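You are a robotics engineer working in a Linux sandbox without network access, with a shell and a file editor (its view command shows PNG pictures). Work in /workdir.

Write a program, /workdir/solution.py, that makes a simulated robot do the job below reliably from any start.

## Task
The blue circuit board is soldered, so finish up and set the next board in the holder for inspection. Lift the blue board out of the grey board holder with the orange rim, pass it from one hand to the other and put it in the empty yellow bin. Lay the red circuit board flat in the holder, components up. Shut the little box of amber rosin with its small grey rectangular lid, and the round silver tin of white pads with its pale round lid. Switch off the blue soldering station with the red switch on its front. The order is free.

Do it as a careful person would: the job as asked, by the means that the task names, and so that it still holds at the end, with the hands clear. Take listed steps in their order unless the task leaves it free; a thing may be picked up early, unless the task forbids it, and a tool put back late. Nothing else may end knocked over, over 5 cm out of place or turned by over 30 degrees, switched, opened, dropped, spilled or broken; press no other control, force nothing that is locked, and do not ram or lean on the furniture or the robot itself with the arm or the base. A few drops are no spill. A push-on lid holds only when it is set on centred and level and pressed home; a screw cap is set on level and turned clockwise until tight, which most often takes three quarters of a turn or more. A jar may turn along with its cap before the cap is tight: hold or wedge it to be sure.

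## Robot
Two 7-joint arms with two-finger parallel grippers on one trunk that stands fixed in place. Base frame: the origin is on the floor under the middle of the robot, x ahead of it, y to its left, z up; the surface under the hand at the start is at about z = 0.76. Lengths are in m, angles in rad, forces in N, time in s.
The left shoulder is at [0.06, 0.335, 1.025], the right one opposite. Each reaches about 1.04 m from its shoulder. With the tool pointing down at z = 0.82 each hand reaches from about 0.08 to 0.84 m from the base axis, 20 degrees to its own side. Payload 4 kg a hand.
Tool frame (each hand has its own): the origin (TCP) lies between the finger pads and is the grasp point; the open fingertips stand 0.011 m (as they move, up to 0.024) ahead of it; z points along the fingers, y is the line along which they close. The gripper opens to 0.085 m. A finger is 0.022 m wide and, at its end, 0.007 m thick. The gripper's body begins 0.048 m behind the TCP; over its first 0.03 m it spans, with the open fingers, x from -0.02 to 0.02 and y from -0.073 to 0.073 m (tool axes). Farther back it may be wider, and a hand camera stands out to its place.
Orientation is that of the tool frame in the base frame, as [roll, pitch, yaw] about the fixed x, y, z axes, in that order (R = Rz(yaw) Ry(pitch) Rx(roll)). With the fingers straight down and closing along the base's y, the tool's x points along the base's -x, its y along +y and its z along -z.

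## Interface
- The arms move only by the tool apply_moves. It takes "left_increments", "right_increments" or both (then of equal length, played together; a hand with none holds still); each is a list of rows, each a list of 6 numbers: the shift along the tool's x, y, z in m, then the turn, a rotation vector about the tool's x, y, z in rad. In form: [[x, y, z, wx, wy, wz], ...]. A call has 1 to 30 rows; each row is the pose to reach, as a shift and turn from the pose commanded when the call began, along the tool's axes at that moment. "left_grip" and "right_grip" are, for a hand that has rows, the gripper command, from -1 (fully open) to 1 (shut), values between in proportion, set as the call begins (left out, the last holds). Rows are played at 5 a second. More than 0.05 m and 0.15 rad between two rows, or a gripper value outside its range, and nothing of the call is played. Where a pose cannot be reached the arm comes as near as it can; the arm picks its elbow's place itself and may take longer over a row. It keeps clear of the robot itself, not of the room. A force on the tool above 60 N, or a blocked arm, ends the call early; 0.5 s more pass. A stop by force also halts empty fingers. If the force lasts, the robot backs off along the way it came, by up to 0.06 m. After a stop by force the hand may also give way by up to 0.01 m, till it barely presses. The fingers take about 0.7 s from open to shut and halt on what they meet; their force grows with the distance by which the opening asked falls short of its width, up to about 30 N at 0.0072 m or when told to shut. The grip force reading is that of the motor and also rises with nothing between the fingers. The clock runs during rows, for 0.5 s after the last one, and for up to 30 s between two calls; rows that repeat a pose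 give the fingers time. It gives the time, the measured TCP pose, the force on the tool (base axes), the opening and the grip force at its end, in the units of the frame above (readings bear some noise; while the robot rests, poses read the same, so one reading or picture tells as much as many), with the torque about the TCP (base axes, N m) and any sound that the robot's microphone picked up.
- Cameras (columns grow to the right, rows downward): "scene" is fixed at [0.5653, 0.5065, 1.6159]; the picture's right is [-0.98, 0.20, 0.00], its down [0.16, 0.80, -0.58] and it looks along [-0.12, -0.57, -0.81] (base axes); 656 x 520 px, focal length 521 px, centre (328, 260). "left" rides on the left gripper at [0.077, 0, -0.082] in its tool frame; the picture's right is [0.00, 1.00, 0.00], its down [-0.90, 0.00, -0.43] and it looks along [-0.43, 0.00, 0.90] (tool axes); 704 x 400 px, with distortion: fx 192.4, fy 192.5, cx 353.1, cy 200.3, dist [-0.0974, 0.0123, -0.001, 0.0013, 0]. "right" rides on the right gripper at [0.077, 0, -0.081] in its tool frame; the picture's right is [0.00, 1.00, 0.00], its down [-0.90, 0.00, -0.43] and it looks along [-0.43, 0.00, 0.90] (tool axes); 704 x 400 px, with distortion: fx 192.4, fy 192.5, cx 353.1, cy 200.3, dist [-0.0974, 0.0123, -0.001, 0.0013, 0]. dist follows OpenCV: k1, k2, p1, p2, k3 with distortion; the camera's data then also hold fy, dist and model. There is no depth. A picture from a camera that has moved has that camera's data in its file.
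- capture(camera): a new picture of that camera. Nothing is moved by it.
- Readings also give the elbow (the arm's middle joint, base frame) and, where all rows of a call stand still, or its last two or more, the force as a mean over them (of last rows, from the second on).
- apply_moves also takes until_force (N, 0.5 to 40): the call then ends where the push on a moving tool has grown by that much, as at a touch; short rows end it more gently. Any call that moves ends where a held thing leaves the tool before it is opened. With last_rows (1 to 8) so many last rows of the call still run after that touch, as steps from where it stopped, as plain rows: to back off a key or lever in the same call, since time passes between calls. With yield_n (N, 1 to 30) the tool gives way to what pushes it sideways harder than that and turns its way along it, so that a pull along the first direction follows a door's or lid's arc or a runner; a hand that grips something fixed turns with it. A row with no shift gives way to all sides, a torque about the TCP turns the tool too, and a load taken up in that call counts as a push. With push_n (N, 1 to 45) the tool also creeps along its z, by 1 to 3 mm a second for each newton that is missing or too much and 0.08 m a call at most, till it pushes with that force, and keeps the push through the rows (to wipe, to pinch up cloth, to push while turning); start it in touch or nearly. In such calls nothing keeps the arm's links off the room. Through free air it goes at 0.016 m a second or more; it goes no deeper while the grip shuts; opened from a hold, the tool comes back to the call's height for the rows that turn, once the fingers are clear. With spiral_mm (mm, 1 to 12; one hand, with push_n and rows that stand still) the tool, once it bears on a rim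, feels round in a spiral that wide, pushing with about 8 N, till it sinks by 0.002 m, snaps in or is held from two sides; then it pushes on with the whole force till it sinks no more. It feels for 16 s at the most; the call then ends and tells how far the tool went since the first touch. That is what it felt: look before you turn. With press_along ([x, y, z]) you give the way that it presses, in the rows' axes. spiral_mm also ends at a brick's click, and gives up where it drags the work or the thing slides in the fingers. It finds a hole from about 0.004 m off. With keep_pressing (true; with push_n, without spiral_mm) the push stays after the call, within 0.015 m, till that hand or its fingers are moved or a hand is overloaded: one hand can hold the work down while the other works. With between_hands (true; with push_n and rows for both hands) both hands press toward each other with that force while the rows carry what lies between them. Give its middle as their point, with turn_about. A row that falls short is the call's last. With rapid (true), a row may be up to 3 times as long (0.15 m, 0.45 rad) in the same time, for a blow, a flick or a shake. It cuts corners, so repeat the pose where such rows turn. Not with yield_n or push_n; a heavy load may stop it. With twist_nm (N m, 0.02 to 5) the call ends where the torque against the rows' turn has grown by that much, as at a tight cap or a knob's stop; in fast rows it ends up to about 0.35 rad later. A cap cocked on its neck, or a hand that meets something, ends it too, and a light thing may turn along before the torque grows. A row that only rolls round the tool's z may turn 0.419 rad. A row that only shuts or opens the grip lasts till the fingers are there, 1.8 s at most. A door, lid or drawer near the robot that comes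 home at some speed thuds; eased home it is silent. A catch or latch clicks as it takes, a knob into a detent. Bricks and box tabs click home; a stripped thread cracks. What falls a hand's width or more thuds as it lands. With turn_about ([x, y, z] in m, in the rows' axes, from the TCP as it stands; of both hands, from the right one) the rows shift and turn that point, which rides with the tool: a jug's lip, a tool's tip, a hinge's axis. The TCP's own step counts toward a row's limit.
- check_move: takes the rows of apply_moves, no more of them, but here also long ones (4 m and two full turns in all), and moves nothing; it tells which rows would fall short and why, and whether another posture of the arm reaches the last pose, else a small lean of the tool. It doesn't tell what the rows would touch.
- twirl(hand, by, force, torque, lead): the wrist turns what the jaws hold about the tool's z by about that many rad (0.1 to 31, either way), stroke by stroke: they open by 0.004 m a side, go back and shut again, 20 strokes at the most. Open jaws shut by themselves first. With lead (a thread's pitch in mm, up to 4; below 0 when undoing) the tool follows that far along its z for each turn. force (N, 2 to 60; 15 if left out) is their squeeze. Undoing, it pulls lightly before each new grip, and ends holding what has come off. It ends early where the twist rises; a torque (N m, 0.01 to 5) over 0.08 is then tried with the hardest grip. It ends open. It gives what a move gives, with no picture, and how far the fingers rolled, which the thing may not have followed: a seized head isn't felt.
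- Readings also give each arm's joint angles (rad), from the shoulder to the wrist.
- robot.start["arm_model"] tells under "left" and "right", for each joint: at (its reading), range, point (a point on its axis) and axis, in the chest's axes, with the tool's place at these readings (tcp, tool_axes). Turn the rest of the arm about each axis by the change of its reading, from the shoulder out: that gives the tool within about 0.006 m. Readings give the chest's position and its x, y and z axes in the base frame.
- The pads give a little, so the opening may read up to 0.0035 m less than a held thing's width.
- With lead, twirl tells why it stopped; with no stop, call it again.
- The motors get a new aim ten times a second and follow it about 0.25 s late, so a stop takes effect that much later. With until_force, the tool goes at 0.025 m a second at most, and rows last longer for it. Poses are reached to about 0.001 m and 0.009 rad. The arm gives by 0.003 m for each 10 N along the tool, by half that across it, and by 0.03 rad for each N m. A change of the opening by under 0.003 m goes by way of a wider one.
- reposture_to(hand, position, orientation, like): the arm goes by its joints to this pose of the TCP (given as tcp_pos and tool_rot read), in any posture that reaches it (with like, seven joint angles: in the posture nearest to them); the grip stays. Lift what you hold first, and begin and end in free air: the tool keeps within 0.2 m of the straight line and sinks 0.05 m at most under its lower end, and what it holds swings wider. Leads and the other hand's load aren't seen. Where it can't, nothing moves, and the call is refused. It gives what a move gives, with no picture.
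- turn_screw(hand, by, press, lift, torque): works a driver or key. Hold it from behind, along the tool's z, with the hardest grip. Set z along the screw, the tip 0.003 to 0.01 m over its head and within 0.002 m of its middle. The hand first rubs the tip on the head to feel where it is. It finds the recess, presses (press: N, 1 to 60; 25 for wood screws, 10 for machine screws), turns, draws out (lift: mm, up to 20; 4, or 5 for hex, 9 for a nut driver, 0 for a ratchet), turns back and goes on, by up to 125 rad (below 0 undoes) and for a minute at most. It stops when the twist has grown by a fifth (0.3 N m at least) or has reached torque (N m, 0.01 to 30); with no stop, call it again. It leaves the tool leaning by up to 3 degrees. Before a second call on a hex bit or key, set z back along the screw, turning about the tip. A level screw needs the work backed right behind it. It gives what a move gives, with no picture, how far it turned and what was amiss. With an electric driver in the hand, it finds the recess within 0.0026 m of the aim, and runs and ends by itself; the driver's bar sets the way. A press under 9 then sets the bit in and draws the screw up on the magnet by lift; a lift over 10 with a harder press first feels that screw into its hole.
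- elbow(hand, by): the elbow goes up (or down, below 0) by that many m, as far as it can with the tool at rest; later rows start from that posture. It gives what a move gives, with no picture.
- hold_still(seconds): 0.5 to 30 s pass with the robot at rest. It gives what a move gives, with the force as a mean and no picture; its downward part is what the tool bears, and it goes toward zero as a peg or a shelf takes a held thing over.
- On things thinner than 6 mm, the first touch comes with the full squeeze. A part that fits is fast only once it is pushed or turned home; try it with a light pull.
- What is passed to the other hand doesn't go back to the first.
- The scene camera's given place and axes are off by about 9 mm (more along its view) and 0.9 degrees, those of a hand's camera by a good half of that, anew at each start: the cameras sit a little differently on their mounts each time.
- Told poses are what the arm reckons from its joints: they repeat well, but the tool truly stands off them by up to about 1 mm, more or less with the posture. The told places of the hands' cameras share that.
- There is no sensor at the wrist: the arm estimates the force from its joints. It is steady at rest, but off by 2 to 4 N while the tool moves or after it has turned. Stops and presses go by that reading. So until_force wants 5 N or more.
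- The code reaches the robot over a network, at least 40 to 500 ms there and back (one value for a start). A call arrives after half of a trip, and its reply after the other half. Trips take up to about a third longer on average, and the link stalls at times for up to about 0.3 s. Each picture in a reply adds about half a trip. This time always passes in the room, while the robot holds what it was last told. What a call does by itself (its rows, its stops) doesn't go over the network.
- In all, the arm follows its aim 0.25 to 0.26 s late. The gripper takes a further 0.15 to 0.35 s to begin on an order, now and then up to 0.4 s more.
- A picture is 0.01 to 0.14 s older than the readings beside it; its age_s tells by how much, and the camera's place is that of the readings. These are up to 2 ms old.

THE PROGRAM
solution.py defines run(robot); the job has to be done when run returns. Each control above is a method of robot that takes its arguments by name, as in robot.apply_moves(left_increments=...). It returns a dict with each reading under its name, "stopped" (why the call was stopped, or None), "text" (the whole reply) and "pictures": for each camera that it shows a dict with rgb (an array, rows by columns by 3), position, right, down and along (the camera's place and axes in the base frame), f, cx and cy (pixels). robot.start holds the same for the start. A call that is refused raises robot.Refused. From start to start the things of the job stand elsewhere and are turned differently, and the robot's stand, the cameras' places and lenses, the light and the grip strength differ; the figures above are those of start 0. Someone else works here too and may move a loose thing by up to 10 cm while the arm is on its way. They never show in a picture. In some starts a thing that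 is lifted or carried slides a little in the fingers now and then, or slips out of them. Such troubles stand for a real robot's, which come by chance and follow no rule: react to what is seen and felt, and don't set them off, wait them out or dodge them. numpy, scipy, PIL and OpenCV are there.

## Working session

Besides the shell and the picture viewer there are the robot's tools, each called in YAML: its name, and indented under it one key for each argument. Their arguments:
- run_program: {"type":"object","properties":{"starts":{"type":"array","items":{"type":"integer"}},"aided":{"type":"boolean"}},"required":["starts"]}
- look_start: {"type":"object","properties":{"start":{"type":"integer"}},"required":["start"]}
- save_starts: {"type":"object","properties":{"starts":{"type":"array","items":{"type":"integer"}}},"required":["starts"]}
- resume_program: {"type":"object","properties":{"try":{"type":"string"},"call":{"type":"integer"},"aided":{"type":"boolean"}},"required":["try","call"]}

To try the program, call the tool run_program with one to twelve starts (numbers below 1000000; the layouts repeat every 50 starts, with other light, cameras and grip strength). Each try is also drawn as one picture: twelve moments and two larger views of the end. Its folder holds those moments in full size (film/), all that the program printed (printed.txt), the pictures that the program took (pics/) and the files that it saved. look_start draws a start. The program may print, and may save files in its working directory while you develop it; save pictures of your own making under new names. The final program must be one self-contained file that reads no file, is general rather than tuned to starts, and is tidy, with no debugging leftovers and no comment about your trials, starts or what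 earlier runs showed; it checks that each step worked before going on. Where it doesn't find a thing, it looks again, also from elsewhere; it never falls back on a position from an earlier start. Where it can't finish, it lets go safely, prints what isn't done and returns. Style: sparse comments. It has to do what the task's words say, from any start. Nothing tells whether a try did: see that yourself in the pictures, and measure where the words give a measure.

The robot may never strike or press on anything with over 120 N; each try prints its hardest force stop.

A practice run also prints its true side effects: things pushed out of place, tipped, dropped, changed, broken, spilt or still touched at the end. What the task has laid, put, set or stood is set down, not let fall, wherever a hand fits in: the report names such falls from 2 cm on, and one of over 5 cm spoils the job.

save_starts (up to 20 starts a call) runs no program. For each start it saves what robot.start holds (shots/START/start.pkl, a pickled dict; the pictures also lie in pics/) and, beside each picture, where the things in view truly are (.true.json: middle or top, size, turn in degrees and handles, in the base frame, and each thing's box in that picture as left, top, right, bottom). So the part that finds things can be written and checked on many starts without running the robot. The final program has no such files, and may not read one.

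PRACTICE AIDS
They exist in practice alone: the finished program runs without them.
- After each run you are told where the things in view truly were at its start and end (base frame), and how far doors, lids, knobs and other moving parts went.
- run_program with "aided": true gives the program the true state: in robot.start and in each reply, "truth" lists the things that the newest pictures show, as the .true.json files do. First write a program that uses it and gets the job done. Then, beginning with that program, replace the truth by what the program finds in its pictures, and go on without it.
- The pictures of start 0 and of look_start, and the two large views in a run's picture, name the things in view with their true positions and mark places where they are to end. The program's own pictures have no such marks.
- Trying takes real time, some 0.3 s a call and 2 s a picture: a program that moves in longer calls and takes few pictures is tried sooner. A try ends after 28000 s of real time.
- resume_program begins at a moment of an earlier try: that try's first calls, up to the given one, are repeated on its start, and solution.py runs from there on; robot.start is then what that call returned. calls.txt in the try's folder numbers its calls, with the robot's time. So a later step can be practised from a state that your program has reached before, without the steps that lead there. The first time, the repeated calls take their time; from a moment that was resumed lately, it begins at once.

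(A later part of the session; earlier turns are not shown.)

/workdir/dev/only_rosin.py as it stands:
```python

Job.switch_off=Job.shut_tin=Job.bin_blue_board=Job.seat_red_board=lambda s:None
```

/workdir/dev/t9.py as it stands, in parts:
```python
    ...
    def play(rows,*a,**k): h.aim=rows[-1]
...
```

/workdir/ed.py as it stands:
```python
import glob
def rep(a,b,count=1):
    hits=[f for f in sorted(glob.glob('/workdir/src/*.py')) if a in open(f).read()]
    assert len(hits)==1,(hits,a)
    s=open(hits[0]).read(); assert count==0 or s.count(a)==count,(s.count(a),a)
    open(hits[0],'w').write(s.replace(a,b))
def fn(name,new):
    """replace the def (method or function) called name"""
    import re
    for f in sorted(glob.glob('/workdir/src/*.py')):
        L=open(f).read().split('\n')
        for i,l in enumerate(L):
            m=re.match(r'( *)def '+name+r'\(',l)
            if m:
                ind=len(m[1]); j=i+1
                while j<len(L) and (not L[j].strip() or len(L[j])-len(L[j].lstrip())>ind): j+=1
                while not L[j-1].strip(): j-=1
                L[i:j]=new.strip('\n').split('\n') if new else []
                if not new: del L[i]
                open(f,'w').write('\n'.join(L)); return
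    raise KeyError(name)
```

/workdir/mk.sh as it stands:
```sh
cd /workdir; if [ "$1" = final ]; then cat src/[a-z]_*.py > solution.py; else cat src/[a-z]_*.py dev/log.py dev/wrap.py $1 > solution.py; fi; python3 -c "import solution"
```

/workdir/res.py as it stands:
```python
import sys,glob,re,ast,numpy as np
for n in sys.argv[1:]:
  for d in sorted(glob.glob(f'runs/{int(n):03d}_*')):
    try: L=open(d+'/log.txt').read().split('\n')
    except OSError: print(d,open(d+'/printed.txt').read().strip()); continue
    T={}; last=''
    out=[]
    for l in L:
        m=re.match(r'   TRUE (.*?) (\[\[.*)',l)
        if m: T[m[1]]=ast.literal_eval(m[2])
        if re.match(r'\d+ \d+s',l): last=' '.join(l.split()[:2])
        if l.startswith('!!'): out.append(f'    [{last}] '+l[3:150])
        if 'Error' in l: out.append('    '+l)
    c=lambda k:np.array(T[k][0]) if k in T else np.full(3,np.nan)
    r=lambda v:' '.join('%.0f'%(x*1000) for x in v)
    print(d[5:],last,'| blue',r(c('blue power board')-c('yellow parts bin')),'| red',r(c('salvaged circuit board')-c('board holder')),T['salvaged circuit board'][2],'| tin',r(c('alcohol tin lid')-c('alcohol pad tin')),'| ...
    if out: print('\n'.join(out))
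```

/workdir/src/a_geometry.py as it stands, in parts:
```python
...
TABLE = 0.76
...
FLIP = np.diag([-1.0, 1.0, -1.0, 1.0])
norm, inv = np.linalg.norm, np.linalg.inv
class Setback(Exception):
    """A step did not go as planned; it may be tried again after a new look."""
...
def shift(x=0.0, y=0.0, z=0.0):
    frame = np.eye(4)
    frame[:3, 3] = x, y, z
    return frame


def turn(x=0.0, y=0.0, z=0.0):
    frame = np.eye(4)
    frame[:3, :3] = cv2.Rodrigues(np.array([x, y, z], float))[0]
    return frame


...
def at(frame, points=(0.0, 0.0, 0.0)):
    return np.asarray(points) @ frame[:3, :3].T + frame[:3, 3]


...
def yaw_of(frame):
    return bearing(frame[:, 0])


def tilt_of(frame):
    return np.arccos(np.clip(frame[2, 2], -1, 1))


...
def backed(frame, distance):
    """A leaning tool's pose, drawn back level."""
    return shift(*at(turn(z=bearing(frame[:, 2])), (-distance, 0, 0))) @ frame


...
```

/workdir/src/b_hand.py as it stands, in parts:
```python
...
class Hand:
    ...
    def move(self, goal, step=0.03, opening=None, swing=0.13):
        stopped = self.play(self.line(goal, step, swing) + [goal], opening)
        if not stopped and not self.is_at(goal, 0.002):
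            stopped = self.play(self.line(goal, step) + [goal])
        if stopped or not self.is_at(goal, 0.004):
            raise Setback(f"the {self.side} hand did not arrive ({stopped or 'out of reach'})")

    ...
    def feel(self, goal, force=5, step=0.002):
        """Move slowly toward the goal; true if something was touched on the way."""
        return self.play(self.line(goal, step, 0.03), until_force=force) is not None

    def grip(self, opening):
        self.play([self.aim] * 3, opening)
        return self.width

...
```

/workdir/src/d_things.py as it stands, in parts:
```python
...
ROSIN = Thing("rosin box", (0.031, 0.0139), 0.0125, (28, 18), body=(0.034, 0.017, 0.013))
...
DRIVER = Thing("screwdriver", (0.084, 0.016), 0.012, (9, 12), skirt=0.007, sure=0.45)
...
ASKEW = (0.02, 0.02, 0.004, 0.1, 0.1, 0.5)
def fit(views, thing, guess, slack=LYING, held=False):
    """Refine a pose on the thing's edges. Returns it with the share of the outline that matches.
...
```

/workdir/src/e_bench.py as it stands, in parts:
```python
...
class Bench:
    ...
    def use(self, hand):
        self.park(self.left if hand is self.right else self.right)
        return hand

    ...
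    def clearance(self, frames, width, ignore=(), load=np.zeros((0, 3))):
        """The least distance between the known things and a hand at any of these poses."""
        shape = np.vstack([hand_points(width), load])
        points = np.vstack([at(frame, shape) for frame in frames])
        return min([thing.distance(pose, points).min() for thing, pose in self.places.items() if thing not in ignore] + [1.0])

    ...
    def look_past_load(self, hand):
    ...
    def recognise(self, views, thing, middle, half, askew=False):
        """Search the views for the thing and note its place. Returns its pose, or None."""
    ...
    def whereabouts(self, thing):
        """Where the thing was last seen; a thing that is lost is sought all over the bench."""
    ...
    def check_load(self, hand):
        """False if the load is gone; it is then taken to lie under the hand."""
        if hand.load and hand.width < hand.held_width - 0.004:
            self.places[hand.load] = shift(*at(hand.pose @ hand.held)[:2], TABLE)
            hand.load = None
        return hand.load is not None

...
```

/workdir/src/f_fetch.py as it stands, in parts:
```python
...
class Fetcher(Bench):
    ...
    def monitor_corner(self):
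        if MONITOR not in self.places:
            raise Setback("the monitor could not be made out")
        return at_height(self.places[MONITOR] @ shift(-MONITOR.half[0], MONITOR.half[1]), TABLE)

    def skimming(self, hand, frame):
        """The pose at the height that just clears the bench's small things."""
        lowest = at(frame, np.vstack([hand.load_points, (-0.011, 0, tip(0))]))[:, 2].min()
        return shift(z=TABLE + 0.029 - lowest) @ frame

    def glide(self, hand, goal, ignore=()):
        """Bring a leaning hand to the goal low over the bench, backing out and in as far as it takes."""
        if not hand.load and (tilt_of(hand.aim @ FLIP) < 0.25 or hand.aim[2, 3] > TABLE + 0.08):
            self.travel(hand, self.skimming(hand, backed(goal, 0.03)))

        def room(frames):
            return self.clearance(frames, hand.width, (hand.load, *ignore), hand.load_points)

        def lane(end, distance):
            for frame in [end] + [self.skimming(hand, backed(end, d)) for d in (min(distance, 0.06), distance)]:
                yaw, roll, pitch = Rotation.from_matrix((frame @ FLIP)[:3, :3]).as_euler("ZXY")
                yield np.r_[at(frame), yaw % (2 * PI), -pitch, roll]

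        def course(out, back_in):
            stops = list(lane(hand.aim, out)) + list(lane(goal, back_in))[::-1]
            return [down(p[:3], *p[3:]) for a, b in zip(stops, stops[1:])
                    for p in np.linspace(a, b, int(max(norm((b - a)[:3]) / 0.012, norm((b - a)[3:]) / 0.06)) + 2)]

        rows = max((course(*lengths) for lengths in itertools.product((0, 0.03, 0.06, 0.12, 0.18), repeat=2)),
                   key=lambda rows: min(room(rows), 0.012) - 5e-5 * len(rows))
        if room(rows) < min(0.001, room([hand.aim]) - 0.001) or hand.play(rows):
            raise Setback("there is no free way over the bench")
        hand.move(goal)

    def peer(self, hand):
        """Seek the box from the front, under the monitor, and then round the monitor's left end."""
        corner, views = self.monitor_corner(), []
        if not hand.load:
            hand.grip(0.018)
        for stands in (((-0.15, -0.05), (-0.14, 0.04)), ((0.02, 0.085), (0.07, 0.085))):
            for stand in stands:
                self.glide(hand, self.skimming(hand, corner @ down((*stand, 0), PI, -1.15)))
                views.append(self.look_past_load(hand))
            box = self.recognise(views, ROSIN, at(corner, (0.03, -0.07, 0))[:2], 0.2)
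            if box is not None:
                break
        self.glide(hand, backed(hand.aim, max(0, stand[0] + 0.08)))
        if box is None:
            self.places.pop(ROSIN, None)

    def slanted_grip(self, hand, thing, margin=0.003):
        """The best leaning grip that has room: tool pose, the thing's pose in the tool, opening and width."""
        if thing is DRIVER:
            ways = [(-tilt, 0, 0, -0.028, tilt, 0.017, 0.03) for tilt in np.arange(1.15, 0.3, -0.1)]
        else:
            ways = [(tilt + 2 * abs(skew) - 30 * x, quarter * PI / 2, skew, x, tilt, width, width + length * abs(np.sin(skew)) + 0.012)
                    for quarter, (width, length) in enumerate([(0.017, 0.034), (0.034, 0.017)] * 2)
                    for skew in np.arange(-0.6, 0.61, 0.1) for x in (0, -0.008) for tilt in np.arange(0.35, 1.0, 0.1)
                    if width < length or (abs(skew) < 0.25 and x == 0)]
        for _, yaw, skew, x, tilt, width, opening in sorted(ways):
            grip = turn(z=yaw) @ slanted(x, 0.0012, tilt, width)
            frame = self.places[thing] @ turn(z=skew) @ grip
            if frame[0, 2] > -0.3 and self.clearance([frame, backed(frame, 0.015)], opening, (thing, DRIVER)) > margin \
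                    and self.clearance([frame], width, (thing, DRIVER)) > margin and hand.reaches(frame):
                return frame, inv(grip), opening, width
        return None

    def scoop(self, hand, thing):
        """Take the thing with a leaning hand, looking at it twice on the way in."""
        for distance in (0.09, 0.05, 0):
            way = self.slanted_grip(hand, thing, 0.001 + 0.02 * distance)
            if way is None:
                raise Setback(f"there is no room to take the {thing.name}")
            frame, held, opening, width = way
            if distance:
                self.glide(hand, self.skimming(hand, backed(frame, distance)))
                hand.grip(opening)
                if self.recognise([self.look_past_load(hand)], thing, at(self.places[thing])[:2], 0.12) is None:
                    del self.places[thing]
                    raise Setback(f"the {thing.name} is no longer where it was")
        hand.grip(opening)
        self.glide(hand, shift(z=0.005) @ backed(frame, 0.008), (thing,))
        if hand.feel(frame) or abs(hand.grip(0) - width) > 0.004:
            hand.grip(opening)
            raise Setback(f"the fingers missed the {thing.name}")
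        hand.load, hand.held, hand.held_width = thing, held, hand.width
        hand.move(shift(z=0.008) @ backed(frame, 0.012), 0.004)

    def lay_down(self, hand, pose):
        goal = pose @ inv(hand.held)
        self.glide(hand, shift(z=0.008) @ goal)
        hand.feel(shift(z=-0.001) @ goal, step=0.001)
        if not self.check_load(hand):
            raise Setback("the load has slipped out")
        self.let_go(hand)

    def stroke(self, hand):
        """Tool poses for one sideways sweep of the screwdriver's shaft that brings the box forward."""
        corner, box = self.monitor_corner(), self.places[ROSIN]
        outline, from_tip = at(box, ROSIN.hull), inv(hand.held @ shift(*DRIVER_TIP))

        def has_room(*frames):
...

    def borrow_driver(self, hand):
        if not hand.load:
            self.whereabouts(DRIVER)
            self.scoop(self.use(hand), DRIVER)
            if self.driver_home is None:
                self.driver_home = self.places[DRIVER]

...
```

View /workdir/v/a.png

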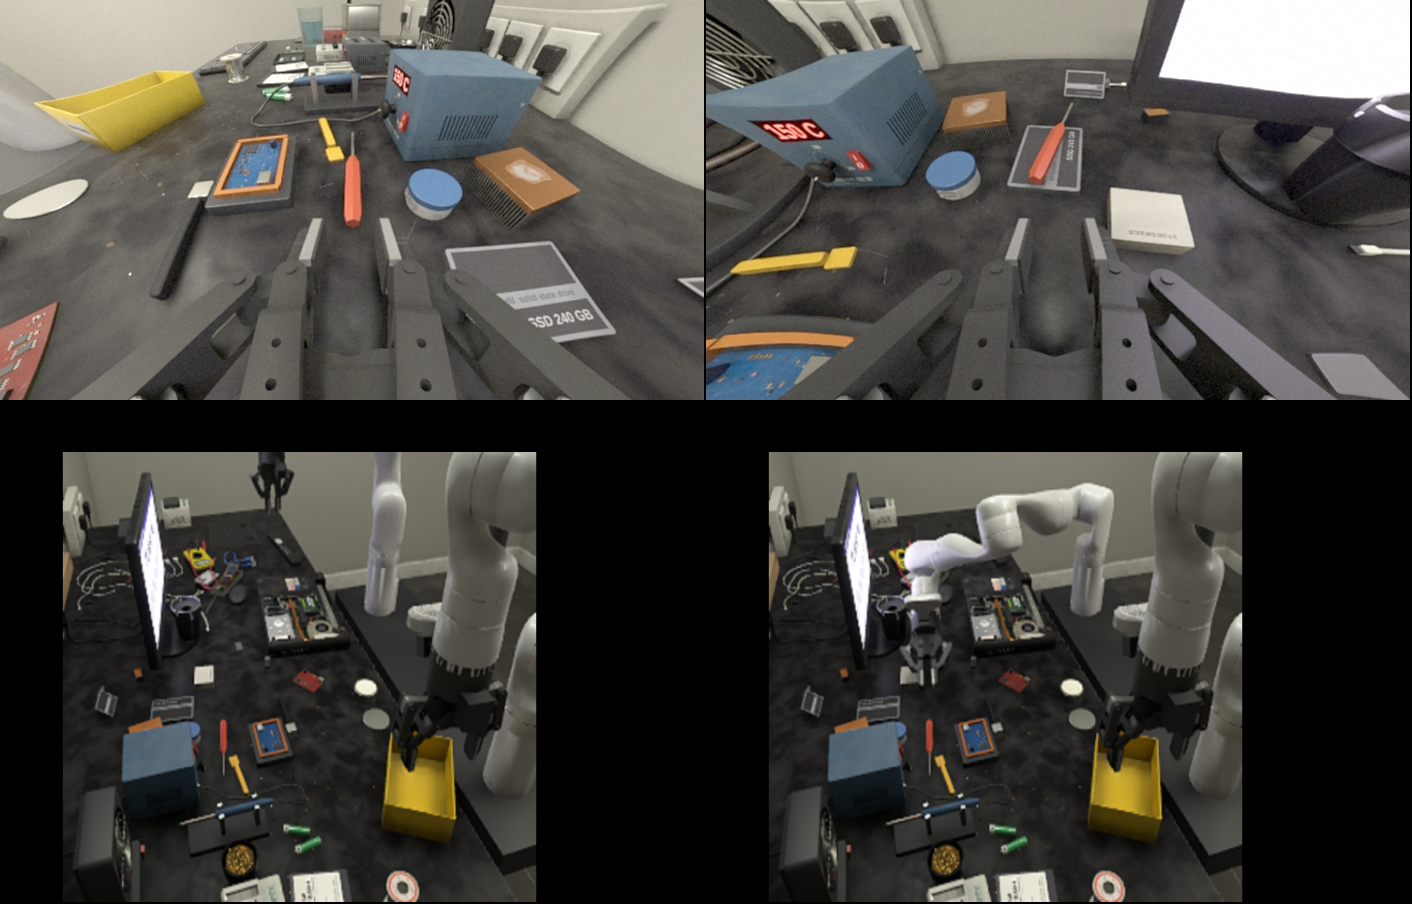

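```bash
cd /workdir && python3 - <<'E'
from ed import *
rep('''        if not hand.load and (tilt_of(hand.aim @ FLIP) < 0.25 or hand.aim[2, 3] > TABLE + 0.08):
''','''        if not hand.load and (hand.aim[:3, 2] @ goal[:3, 2] < 0.8 or hand.aim[2, 3] > TABLE + 0.08):
''')
rep('''        if room(rows) < min(0.001, room([hand.aim]) - 0.001) or hand.play(rows):
            raise Setback("there is no free way over the bench")
''','''        if room(rows) < min(0.001, room([hand.aim]) - 0.001):
            raise Setback("there is no free way over the bench")
        stopped = hand.play(rows)
        if stopped:
            raise Setback(f"the {hand.side} hand was stopped: {stopped}")
''')
rep('''        if thing is DRIVER:
            ways = [(-tilt, 0, 0, -0.028, tilt, 0.017, 0.03) for tilt in np.arange(1.15, 0.3, -0.1)]
''','''        if thing is DRIVER and self.driver_home is None:
            behind_foot = at(inv(self.monitor_corner()) @ self.places[ROSIN])[1] < -0.14
            ways = [(-tilt, 0, 0, -0.027 if behind_foot else -0.018, tilt, 0.017, 0.03) for tilt in (1.15, 1.05, 0.95, 0.85)]
        elif thing is DRIVER:
            ways = [(tilt - 10 * x, yaw, 0, x, tilt, 0.017, 0.03)
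                    for yaw in (0, PI) for x in (0.01, -0.01, -0.025) for tilt in np.arange(0.35, 1.2, 0.1)]
''')
fn('scoop','''    def scoop(self, hand, thing):
        """Take the thing with a leaning hand, looking at it from two sides on the way in."""
        def plan(margin):
            way = self.slanted_grip(hand, thing, margin)
            if way is None:
                raise Setback(f"there is no room to take the {thing.name}")
            return way

        views = []
        for aside in (0.05, 0.0):
            frame, _, opening, _ = plan(0.002)
            stands = [self.skimming(hand, backed(frame, 0.05 + aside) @ shift(y=y)) for y in (aside, -aside)]
            self.glide(hand, max(stands, key=lambda stand: self.clearance([stand], opening)))
            hand.grip(opening)
            views.append(self.look_past_load(hand))
            if self.recognise(views[-1:], thing, at(self.places[thing])[:2], 0.12, askew=True) is None:
                del self.places[thing]
                raise Setback(f"the {thing.name} is no longer where it was")
        raised, share = fit(views, thing, self.places[thing], ASKEW)
        if share > thing.sure and raised[2, 3] > TABLE + 0.004:
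            self.places[thing] = raised
        frame, held, opening, width = plan(0.001)
        hand.grip(opening)
        self.glide(hand, shift(z=0.005) @ backed(frame, 0.008), (thing,))
        if hand.feel(frame):
            hand.move(shift(z=0.002) @ hand.aim)
        if abs(hand.grip(0) - width) > 0.004:
            hand.grip(opening)
            raise Setback(f"the fingers missed the {thing.name}")
        hand.load, hand.held, hand.held_width = thing, held, hand.width
        if thing is DRIVER and self.driver_home is None:
            self.driver_home = self.places[DRIVER]
        hand.move(shift(z=0.008) @ backed(hand.aim, 0.012), 0.004)
''')
fn('borrow_driver','''    def borrow_driver(self, hand):
        if not hand.load:
            self.whereabouts(DRIVER)
            self.scoop(self.use(hand), DRIVER)
''')
rep('''        self.glide(hand, shift(z=0.008) @ goal)
        hand.feel(shift(z=-0.001) @ goal, step=0.001)''','''        self.glide(hand, shift(z=0.012) @ goal)
        hand.feel(shift(z=-0.008) @ goal, step=0.0012)''')
rep('''            self.places[hand.load] = shift(*at(hand.pose @ hand.held)[:2], TABLE)
''','''            pose = hand.pose @ hand.held
            self.places[hand.load] = shift(*at(pose)[:2], TABLE) @ turn(z=yaw_of(pose))
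''')
rep('''        self.glide(hand, backed(hand.aim, max(0, stand[0] + 0.08)))
''','''        if stand[0] > 0:
            self.glide(hand, backed(hand.aim, 0.15))
''')
E
sh mk.sh dev/only_rosin.py
```

```text
(no output)
```

run_program:
  starts: [12,21]
  aided: true

```text
start 12: the program ran to its end; ended at 547 s after 235 calls; force stops 0; side effects: none; picture: runs/019_start12/film.png
truly, at the start (base frame, m): blue power board middle [0.53, 0.12, 0.779], turned -90.0 degrees; yellow parts bin middle [0.271, 0.319, 0.79], turned -29.0 degrees; salvaged circuit board middle [0.388, -0.047, 0.765], turned 127.0 degrees; board holder bed top [0.53, 0.12, 0.774], turned -90.0 degrees; rosin box middle [0.814, -0.181, 0.766], turned 102.0 degrees; alcohol pad tin middle [0.265, 0.041, 0.771], turned 48.0 degrees; soldering station switch middle [0.693, 0.134, 0.803], turned to 12.0 degrees (shut -12.0, open 12.0); drive caddy middle [0.416, -0.244, 0.785], turned -96.0 degrees; ashtray collar middle [0.67, -0.311, 0.847], turned -102.0 degrees; monitor panel middle [0.746, -0.343, 0.95], turned to -0.0 degrees (shut 0.0, open 15.0); rosin box lid middle [0.54, -0.23, 0.762], turned -90.0 degrees; card reader middle [0.476, -0.14, 0.764], turned 77.0 degrees; soldering iron middle [0.656, 0.29, 0.803], turned -90.0 degrees; rechargeable cell middle [0.528, 0.331, 0.767], turned -113.0 degrees; rechargeable cell middle [0.516, 0.364, 0.767], turned -82.0 degrees; iron cord middle [0.57, 0.245, 0.771]
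truly, at the end (base frame, m): blue power board middle [0.53, 0.12, 0.779], turned -90.0 degrees; yellow parts bin middle [0.271, 0.319, 0.79], turned -29.0 degrees; salvaged circuit board middle [0.388, -0.047, 0.765], turned 127.0 degrees; board holder bed top [0.53, 0.12, 0.774], turned -90.0 degrees; rosin box middle [0.814, -0.181, 0.766], turned 102.0 degrees; alcohol pad tin middle [0.265, 0.041, 0.771], turned 48.0 degrees; soldering station switch middle [0.693, 0.134, 0.803], turned to 12.0 degrees (shut -12.0, open 12.0); solder reel middle [0.4, 0.513, 0.793], turned -90.0 degrees; laptop middle [0.333, -0.334, 0.78], turned -96.0 degrees; mouse main button middle [0.492, -0.449, 0.779], slid to -0.0 (shut 0.0, open 0.001); memory module middle [0.304, -0.341, 0.786], turned -96.0 degrees; memory module middle [0.294, -0.34, 0.782], turned -96.0 degrees; computer mouse middle [0.499, -0.478, 0.774], turned -102.0 degrees; mouse menu button middle [0.517, -0.454, 0.779], slid to -0.0 (shut 0.0, open 0.001); laptop lid middle [0.334, -0.334, 0.764], turned to -0.0 degrees (shut 0.0, open 130.0); blue memory bundle middle [0.506, -0.589, 0.785], turned -114.0 degrees
truly, parts that move: soldering station switch turns from -12 (shut) to 12 (open) degrees: 12 at the start, 12 to 12 on the way, 12 at the end; monitor panel turns from 0 (shut) to 15 (open) degrees: -0 at the start, -0 to -0 on the way, -0 at the end; mouse main button slides from 0 (shut) to 1 (open) mm: -0 at the start, -0 to -0 on the way, -0 at the end; laptop lid turns from 0 (shut) to 130 (open) degrees: -0 at the start, -0 to -0 on the way, -0 at the end; mouse menu button slides from 0 (shut) to 1 (open) mm: -0 at the start, -0 to -0 on the way, -0 at the end; pad minus key slides from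 0 (shut) to 3 (open) mm: -0 at the start, -0 to -0 on the way, -0 at the end; pad plus key slides from 0 (shut) to 3 (open) mm: -0 at the start, -0 to -0 on the way, -0 at the end; laptop fan wheel turns from 0 (shut) to 360 (open) degrees: 0 at the start, 0 to 0 on the way, 0 at the end

start 21: the program ran to its end; ended at 441 s after 184 calls; force stops 0; side effects: none; picture: runs/019_start21/film.png
truly, at the start (base frame, m): blue power board middle [0.53, 0.12, 0.779], turned -90.0 degrees; yellow parts bin middle [0.279, 0.343, 0.79], turned 59.0 degrees; salvaged circuit board middle [0.399, -0.013, 0.765], turned 70.0 degrees; board holder bed top [0.53, 0.12, 0.774], turned -90.0 degrees; rosin box middle [0.84, -0.307, 0.766], turned -26.0 degrees; alcohol pad tin middle [0.265, -0.023, 0.771], turned 54.0 degrees; soldering station switch middle [0.693, 0.134, 0.803], turned to 12.0 degrees (shut -12.0, open 12.0); soldering iron middle [0.656, 0.29, 0.803], turned -90.0 degrees; rechargeable cell middle [0.528, 0.331, 0.767], turned -113.0 degrees; iron cord middle [0.57, 0.245, 0.771]; rechargeable cell middle [0.516, 0.364, 0.767], turned -82.0 degrees; card reader middle [0.476, -0.14, 0.764], turned 77.0 degrees; drive caddy middle [0.416, -0.244, 0.785], turned -96.0 degrees; laptop fan wheel middle [0.299, -0.204, 0.785], turned to 0.0 degrees (shut 0.0, open 360.0); board holder middle [0.53, 0.12, 0.77], turned -90.0 degrees; brass wool middle [0.64, 0.363, 0.779], slid to -0.0 (shut 0.0, open 0.011)
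truly, at the end (base frame, m): blue power board middle [0.53, 0.12, 0.779], turned -90.0 degrees; yellow parts bin middle [0.279, 0.343, 0.79], turned 59.0 degrees; salvaged circuit board middle [0.399, -0.013, 0.765], turned 70.0 degrees; board holder bed top [0.53, 0.12, 0.774], turned -90.0 degrees; rosin box middle [0.84, -0.307, 0.766], turned -26.0 degrees; alcohol pad tin middle [0.265, -0.023, 0.771], turned 54.0 degrees; soldering station switch middle [0.693, 0.134, 0.803], turned to 12.0 degrees (shut -12.0, open 12.0); laptop middle [0.333, -0.334, 0.78], turned -96.0 degrees; mouse main button middle [0.492, -0.449, 0.779], slid to -0.0 (shut 0.0, open 0.001); memory module middle [0.304, -0.341, 0.786], turned -96.0 degrees; memory module middle [0.294, -0.34, 0.782], turned -96.0 degrees; computer mouse middle [0.499, -0.478, 0.774], turned -102.0 degrees; mouse menu button middle [0.517, -0.454, 0.779], slid to -0.0 (shut 0.0, open 0.001); laptop lid middle [0.334, -0.334, 0.764], turned to -0.0 degrees (shut 0.0, open 130.0); blue memory bundle middle [0.506, -0.589, 0.785], turned -114.0 degrees; hard drive middle [0.518, 0.446, 0.764], turned -11.0 degrees
truly, parts that move: soldering station switch turns from -12 (shut) to 12 (open) degrees: 12 at the start, 12 to 12 on the way, 12 at the end; laptop fan wheel turns from 0 (shut) to 360 (open) degrees: 0 at the start, 0 to 0 on the way, 0 at the end; brass wool slides from 0 (shut) to 11 (open) mm: -0 at the start, -0 to -0 on the way, -0 at the end; battery lock slider slides from 0 (shut) to 3 (open) mm: 0 at the start, 0 to 0 on the way, 0 at the end; laptop lid turns from 0 (shut) to 130 (open) degrees: -0 at the start, -0 to -0 on the way, -0 at the end; mouse main button slides from 0 (shut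) to 1 (open) mm: -0 at the start, -0 to -0 on the way, -0 at the end; mouse wheel turns from 0 (shut) to 360 (open) degrees: 0 at the start, 0 to 0 on the way, 0 at the end; mouse menu button slides from 0 (shut) to 1 (open) mm: -0 at the start, -0 to -0 on the way, -0 at the end
```

```bash
cd /workdir && cat > lg.sh <<'E'
# lg.sh run from to
awk -v a=$2 -v b=$3 '{ if ($1 ~ /^[0-9]+$/) n=$1; if (n>=a && n<=b) print }' runs/$1/log.txt | grep -v " PIC \| r glide<\|reposture<swing" | sed -E -e 's/stopped in row/STOP/' -e 's/\((left|right) hand\)://' -e 's/the force on the tool changed by as much as was asked.*/touch/' -e 's/(<[a-z_]+<[a-z_]+)<[a-z_<]+/\1/' -e 's/-?3\.14 //' -e 's/truetilt/tt/' | cut -c1-${4:-170}
E
python3 res.py 19; sh lg.sh 019_start12 108 150;  sh lg.sh 019_start21 96 116
```

```text
019_start12 235 546s | blue 259 -199 -11 | red -142 -167 -5 0 | tin 5 79 -10 | rosin -274 -49 -4 | sw 12.0
    [118 279s] shut the rosin box: the right hand did not arrive (stopped in row 1 (right hand): the held thing left the tool; the commanded pose is now the measu
    [136 317s] shut the rosin box: the fingers missed the screwdriver
    [151 354s] shut the rosin box: the right hand was stopped: stopped in row 9 (right hand): the held thing left the tool; the commanded pose is now the measured
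    [165 389s] shut the rosin box: the fingers missed the screwdriver
    [184 429s] shut the rosin box: the fingers missed the screwdriver
    [229 535s] shut the rosin box: there is no room to take the screwdriver
    [229 535s] NOT DONE: shut the rosin box
019_start21 184 440s | blue 251 -223 -11 | red -131 -133 -5 0 | tin 5 143 -10 | rosin -300 77 -4 | sw 12.0
    [103 227s] shut the rosin box: there is no room to take the screwdriver
    [118 266s] shut the rosin box: there is no room to take the screwdriver
    [133 306s] shut the rosin box: there is no room to take the screwdriver
    [148 344s] shut the rosin box: there is no room to take the screwdriver
    [163 383s] shut the rosin box: there is no room to take the screwdriver
    [178 422s] shut the rosin box: there is no room to take the screwdriver
    [178 422s] NOT DONE: shut the rosin box
109 262s r move<glide<scoop 614.4 -1.1 809.3 | -3.13 -1.15 1.40 F 1.9 -1.9 -3.1 w 30.4 q 0.4 1.1 0.5 1.6 1.3 -1.4 -0.6
110 264s r grip<scoop<borrow_driver 614.4 -1.1 809.3 | -3.13 -1.15 1.40 F 2.0 -1.7 -3.4 w 30.4 q 0.4 1.1 0.5 1.6 1.3 -1.4 -0.6
  ## rec screwdriver 627.7 80.8 760.0 yaw 81.5 tilt 0.0 ERR -5.3 -29.2 -0.0 yaw -0.5 tt 0 shares [0.88, 0.24, 0.34, 0.11]
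  ## fit:scoop screwdriver 627.8 77.7 764.0 yaw 81.6 tilt 5.0 ERR -5.8 -32.1 4.0 yaw -0.4 tt 0 shares [0.75]
112 266s r grip<scoop<borrow_driver 614.4 -1.1 809.3 | -3.13 -1.15 1.40 F 1.5 -1.4 -3.4 w 30.4 q 0.4 1.1 0.5 1.6 1.3 -1.4 -0.6
114 272s r move<glide<scoop 619.3 34.8 791.3 | 2.94 -1.13 1.61 F 0.1 -2.5 -2.2 w 30.4 q 0.4 1.2 0.4 1.6 1.2 -1.4 -0.5
115 274s r feel<scoop<borrow_driver 621.3 42.5 786.0 | 2.94 -1.12 1.61 F -0.1 0.3 0.9 w 30.4 q 0.4 1.2 0.4 1.6 1.2 -1.3 -0.5
116 276s r grip<scoop<borrow_driver 621.2 42.5 785.9 | 2.94 -1.12 1.61 F -0.7 0.4 0.7 w 18.0 q 0.5 1.2 0.4 1.6 1.2 -1.3 -0.5
117 278s r move<scoop<borrow_driver 619.5 31.0 795.6 | 2.94 -1.13 1.61 F 1.7 0.8 3.0 w 0.0 q 0.4 1.2 0.4 1.6 1.2 -1.4 -0.5
118 279s r move<scoop<borrow_driver 619.3 31.0 795.7 | 2.94 -1.13 1.61 F 1.8 1.4 1.8 w 0.0 q 0.4 1.2 0.4 1.6 1.2 -1.4 -0.5 STOP 1  the held thing left the tool; the comma
!! shut the rosin box: the right hand did not arrive (STOP 1  the held thing left the tool; the commanded pose is now the measured one)
119 281s r rise<travel<glide 619.0 30.5 889.7 | 2.94 -1.12 1.60 F 1.3 0.8 0.0 w 0.0 q 0.5 1.0 0.5 1.6 1.3 -1.3 -0.6
120 283s r move<swing<travel 589.4 -6.2 890.0 | 3.08 -0.74 1.48 F 1.2 1.3 0.7 w 0.0 q 0.6 0.8 0.7 1.6 1.7 -1.2 -1.0
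121 285s r move<swing<travel 559.5 -43.2 889.9 | 3.13 -0.35 1.42 F 2.4 0.8 0.6 w 0.0 q 0.9 0.8 0.9 1.5 2.1 -1.2 -1.4
122 287s r move<travel<glide 559.9 -43.6 815.4 | -0.35 1.43 F 1.3 0.3 0.0 w 0.0 q 0.8 0.9 0.8 1.6 2.0 -1.1 -1.3
124 292s r move<glide<scoop 563.9 -14.0 815.5 | -0.35 1.43 F 1.5 0.2 -0.6 w 0.0 q 0.9 0.9 0.8 1.5 2.0 -1.1 -1.3
125 294s r grip<scoop<borrow_driver 563.9 -14.0 815.5 | -0.35 1.43 F 1.6 0.1 -0.2 w 30.0 q 0.9 0.9 0.8 1.5 2.0 -1.1 -1.3
  ## rec screwdriver 630.3 66.2 760.0 yaw 88.8 tilt 0.0 ERR -2.7 -32.8 -0.0 yaw -0.2 tt 0 shares [0.73, 0.2, 0.25]
128 301s r move<glide<scoop 629.9 27.9 815.7 | -0.35 1.55 F -0.7 0.3 0.3 w 30.0 q 0.8 1.1 0.8 1.1 2.0 -1.2 -1.5
129 303s r grip<scoop<borrow_driver 629.9 27.9 815.7 | -0.35 1.55 F -0.6 0.3 0.1 w 30.0 q 0.8 1.1 0.8 1.1 2.0 -1.2 -1.5
  ## rec screwdriver 628.8 68.2 768.4 yaw 89.1 tilt 11.4 ERR -2.6 -30.8 8.3 yaw 0.1 tt 0 shares [0.52, 0.36, 0.29, 0.22, 0.28, 0.84, 0.32, 0.18]
  ## fit:scoop screwdriver 627.5 66.9 763.9 yaw 89.7 tilt 12.5 ERR -3.9 -32.7 3.7 yaw 0.7 tt 0 shares [0.64]
131 306s r grip<scoop<borrow_driver 629.9 27.9 815.7 | -0.35 1.55 F -0.7 0.3 0.0 w 30.0 q 0.8 1.1 0.8 1.1 2.0 -1.2 -1.5
133 311s r move<glide<scoop 638.2 72.8 801.1 | -2.94 -0.35 1.49 F 2.7 1.1 1.8 w 30.0 q 0.6 1.3 0.7 0.6 2.0 -1.5 -1.8
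134 313s r feel<scoop<borrow_driver 634.3 80.0 796.2 | -2.93 -0.35 1.49 F -0.9 -1.0 -1.2 w 30.0 q 0.6 1.3 0.7 0.6 2.0 -1.5 -1.8
135 315s r grip<scoop<borrow_driver 634.0 79.0 792.7 | -2.93 -0.34 1.48 F -1.3 -1.6 -1.8 w 0.0 q 0.6 1.3 0.7 0.6 2.0 -1.5 -1.8 STOP 3  the held thing left the tool; the c
136 317s r grip<scoop<borrow_driver 634.1 79.1 793.2 | -2.93 -0.34 1.48 F -1.0 -1.8 -2.5 w 30.0 q 0.6 1.3 0.7 0.6 2.0 -1.5 -1.8
!! shut the rosin box: the fingers missed the screwdriver
138 324s r move<glide<scoop 631.6 -7.7 816.1 | -2.93 -0.34 1.49 F -2.7 0.4 -3.3 w 30.0 q 0.6 1.2 0.8 0.9 2.1 -1.5 -1.6
139 325s r grip<scoop<borrow_driver 631.6 -7.7 816.0 | -2.93 -0.34 1.49 F -2.1 0.6 -3.5 w 30.0 q 0.6 1.2 0.8 0.9 2.1 -1.5 -1.6
  ## rec screwdriver 603.7 66.4 764.1 yaw 90.1 tilt 22.1 ERR -1.2 -32.5 3.5 yaw -0.9 tt 0 shares [0.56, 0.26, 0.17, 0.16, 0.7, 0.09, 0.32, 0.31]
142 334s r move<glide<scoop 563.1 0.9 814.7 | 2.73 -0.44 1.71 F -0.1 -0.5 -1.1 w 30.0 q 0.9 0.8 0.7 1.9 1.5 -0.7 -0.6
143 335s r grip<scoop<borrow_driver 563.1 0.9 814.7 | 2.73 -0.44 1.71 F 0.0 -0.4 -1.0 w 30.0 q 0.9 0.8 0.7 1.9 1.5 -0.7 -0.6
  ## rec screwdriver 600.2 65.9 760.0 yaw 90.7 tilt 0.0 ERR -1.8 -32.1 0.0 yaw -0.3 tt 0 shares [0.77, 0.3, 0.31, 0.34, 0.29]
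  ## fit:scoop screwdriver 599.1 66.3 764.3 yaw 89.8 tilt 6.9 ERR -2.4 -32.4 4.2 yaw -1.2 tt 0 shares [0.65]
145 338s r grip<scoop<borrow_driver 563.1 0.9 814.7 | 2.73 -0.44 1.71 F 0.1 -0.9 -1.1 w 30.0 q 0.9 0.8 0.7 1.9 1.5 -0.7 -0.6
147 344s r move<glide<scoop 601.6 67.6 799.6 | -3.06 -0.45 1.54 F -2.2 0.2 -1.1 w 30.0 q 0.7 1.1 0.7 1.2 2.0 -1.2 -1.4
148 346s r feel<scoop<borrow_driver 600.7 75.3 793.3 | -3.06 -0.45 1.54 F -1.0 -1.4 -0.4 w 30.0 q 0.7 1.1 0.7 1.1 2.0 -1.2 -1.4
149 349s r grip<scoop<borrow_driver 601.1 75.1 794.0 | -3.06 -0.45 1.54 F -1.3 -1.1 -0.7 w 16.8 q 0.7 1.1 0.7 1.1 2.0 -1.2 -1.4
150 351s r move<scoop<borrow_driver 603.3 62.8 802.4 | -3.06 -0.45 1.54 F -1.8 0.8 -2.2 w 16.8 q 0.7 1.1 0.7 1.2 2.0 -1.2 -1.4
97 214s r move<glide<peer 778.7 -32.7 808.7 | -1.15 -0.08 F 1.9 -0.9 -1.3 w 17.9 q 1.2 1.4 1.1 1.5 -0.1 -0.1 -1.1
100 219s r move<glide<peer 828.8 -37.0 808.9 | -1.15 -0.08 F 2.0 -0.6 -0.3 w 17.9 q 1.1 1.4 1.1 1.3 -0.1 -0.1 -1.1
  ## rec rosin box 840.2 -306.7 760.0 yaw 154.7 tilt 0.0 ERR 0.2 0.3 0.5 yaw 0.7 tt 0 shares [0.95, 0.32, 0.29]
103 227s r move<glide<peer 679.4 -24.8 809.5 | -1.15 -0.08 F 2.1 -0.5 -0.4 w 17.9 q 1.4 1.4 1.1 1.8 -0.2 -0.2 -1.2
!! shut the rosin box: there is no room to take the screwdriver
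104 230s r grip<peer<shut_rosin 679.4 -24.9 809.5 | -1.15 -0.08 F 1.9 -0.8 -0.9 w 17.9 q 1.4 1.4 1.1 1.8 -0.2 -0.2 -1.2
106 238s r move<glide<peer 598.1 -153.6 808.8 | -1.15 -0.08 F 0.1 -0.9 -1.1 w 17.9 q 1.4 1.4 1.0 2.3 -0.1 -0.7 -1.2
109 245s r move<glide<peer 615.6 -64.4 808.3 | -1.15 -0.08 F 0.8 -0.1 -0.3 w 17.9 q 1.5 1.4 1.1 2.0 -0.2 -0.4 -1.2
  ## rec rosin box NONE [0.44, 0.32]
112 253s r move<glide<peer 779.2 -32.9 809.0 | -1.15 -0.08 F 1.2 0.4 -0.7 w 17.9 q 1.2 1.4 1.1 1.5 -0.2 -0.1 -1.1
115 259s r move<glide<peer 829.3 -37.1 808.9 | -1.15 -0.08 F -0.2 1.5 -0.3 w 17.9 q 1.1 1.4 1.1 1.3 -0.2 -0.1 -1.1
  ## rec rosin box 840.3 -306.4 760.0 yaw 154.3 tilt 0.0 ERR 0.3 0.6 0.5 yaw 0.3 tt 0 shares [0.93, 0.3, 0.32]
```

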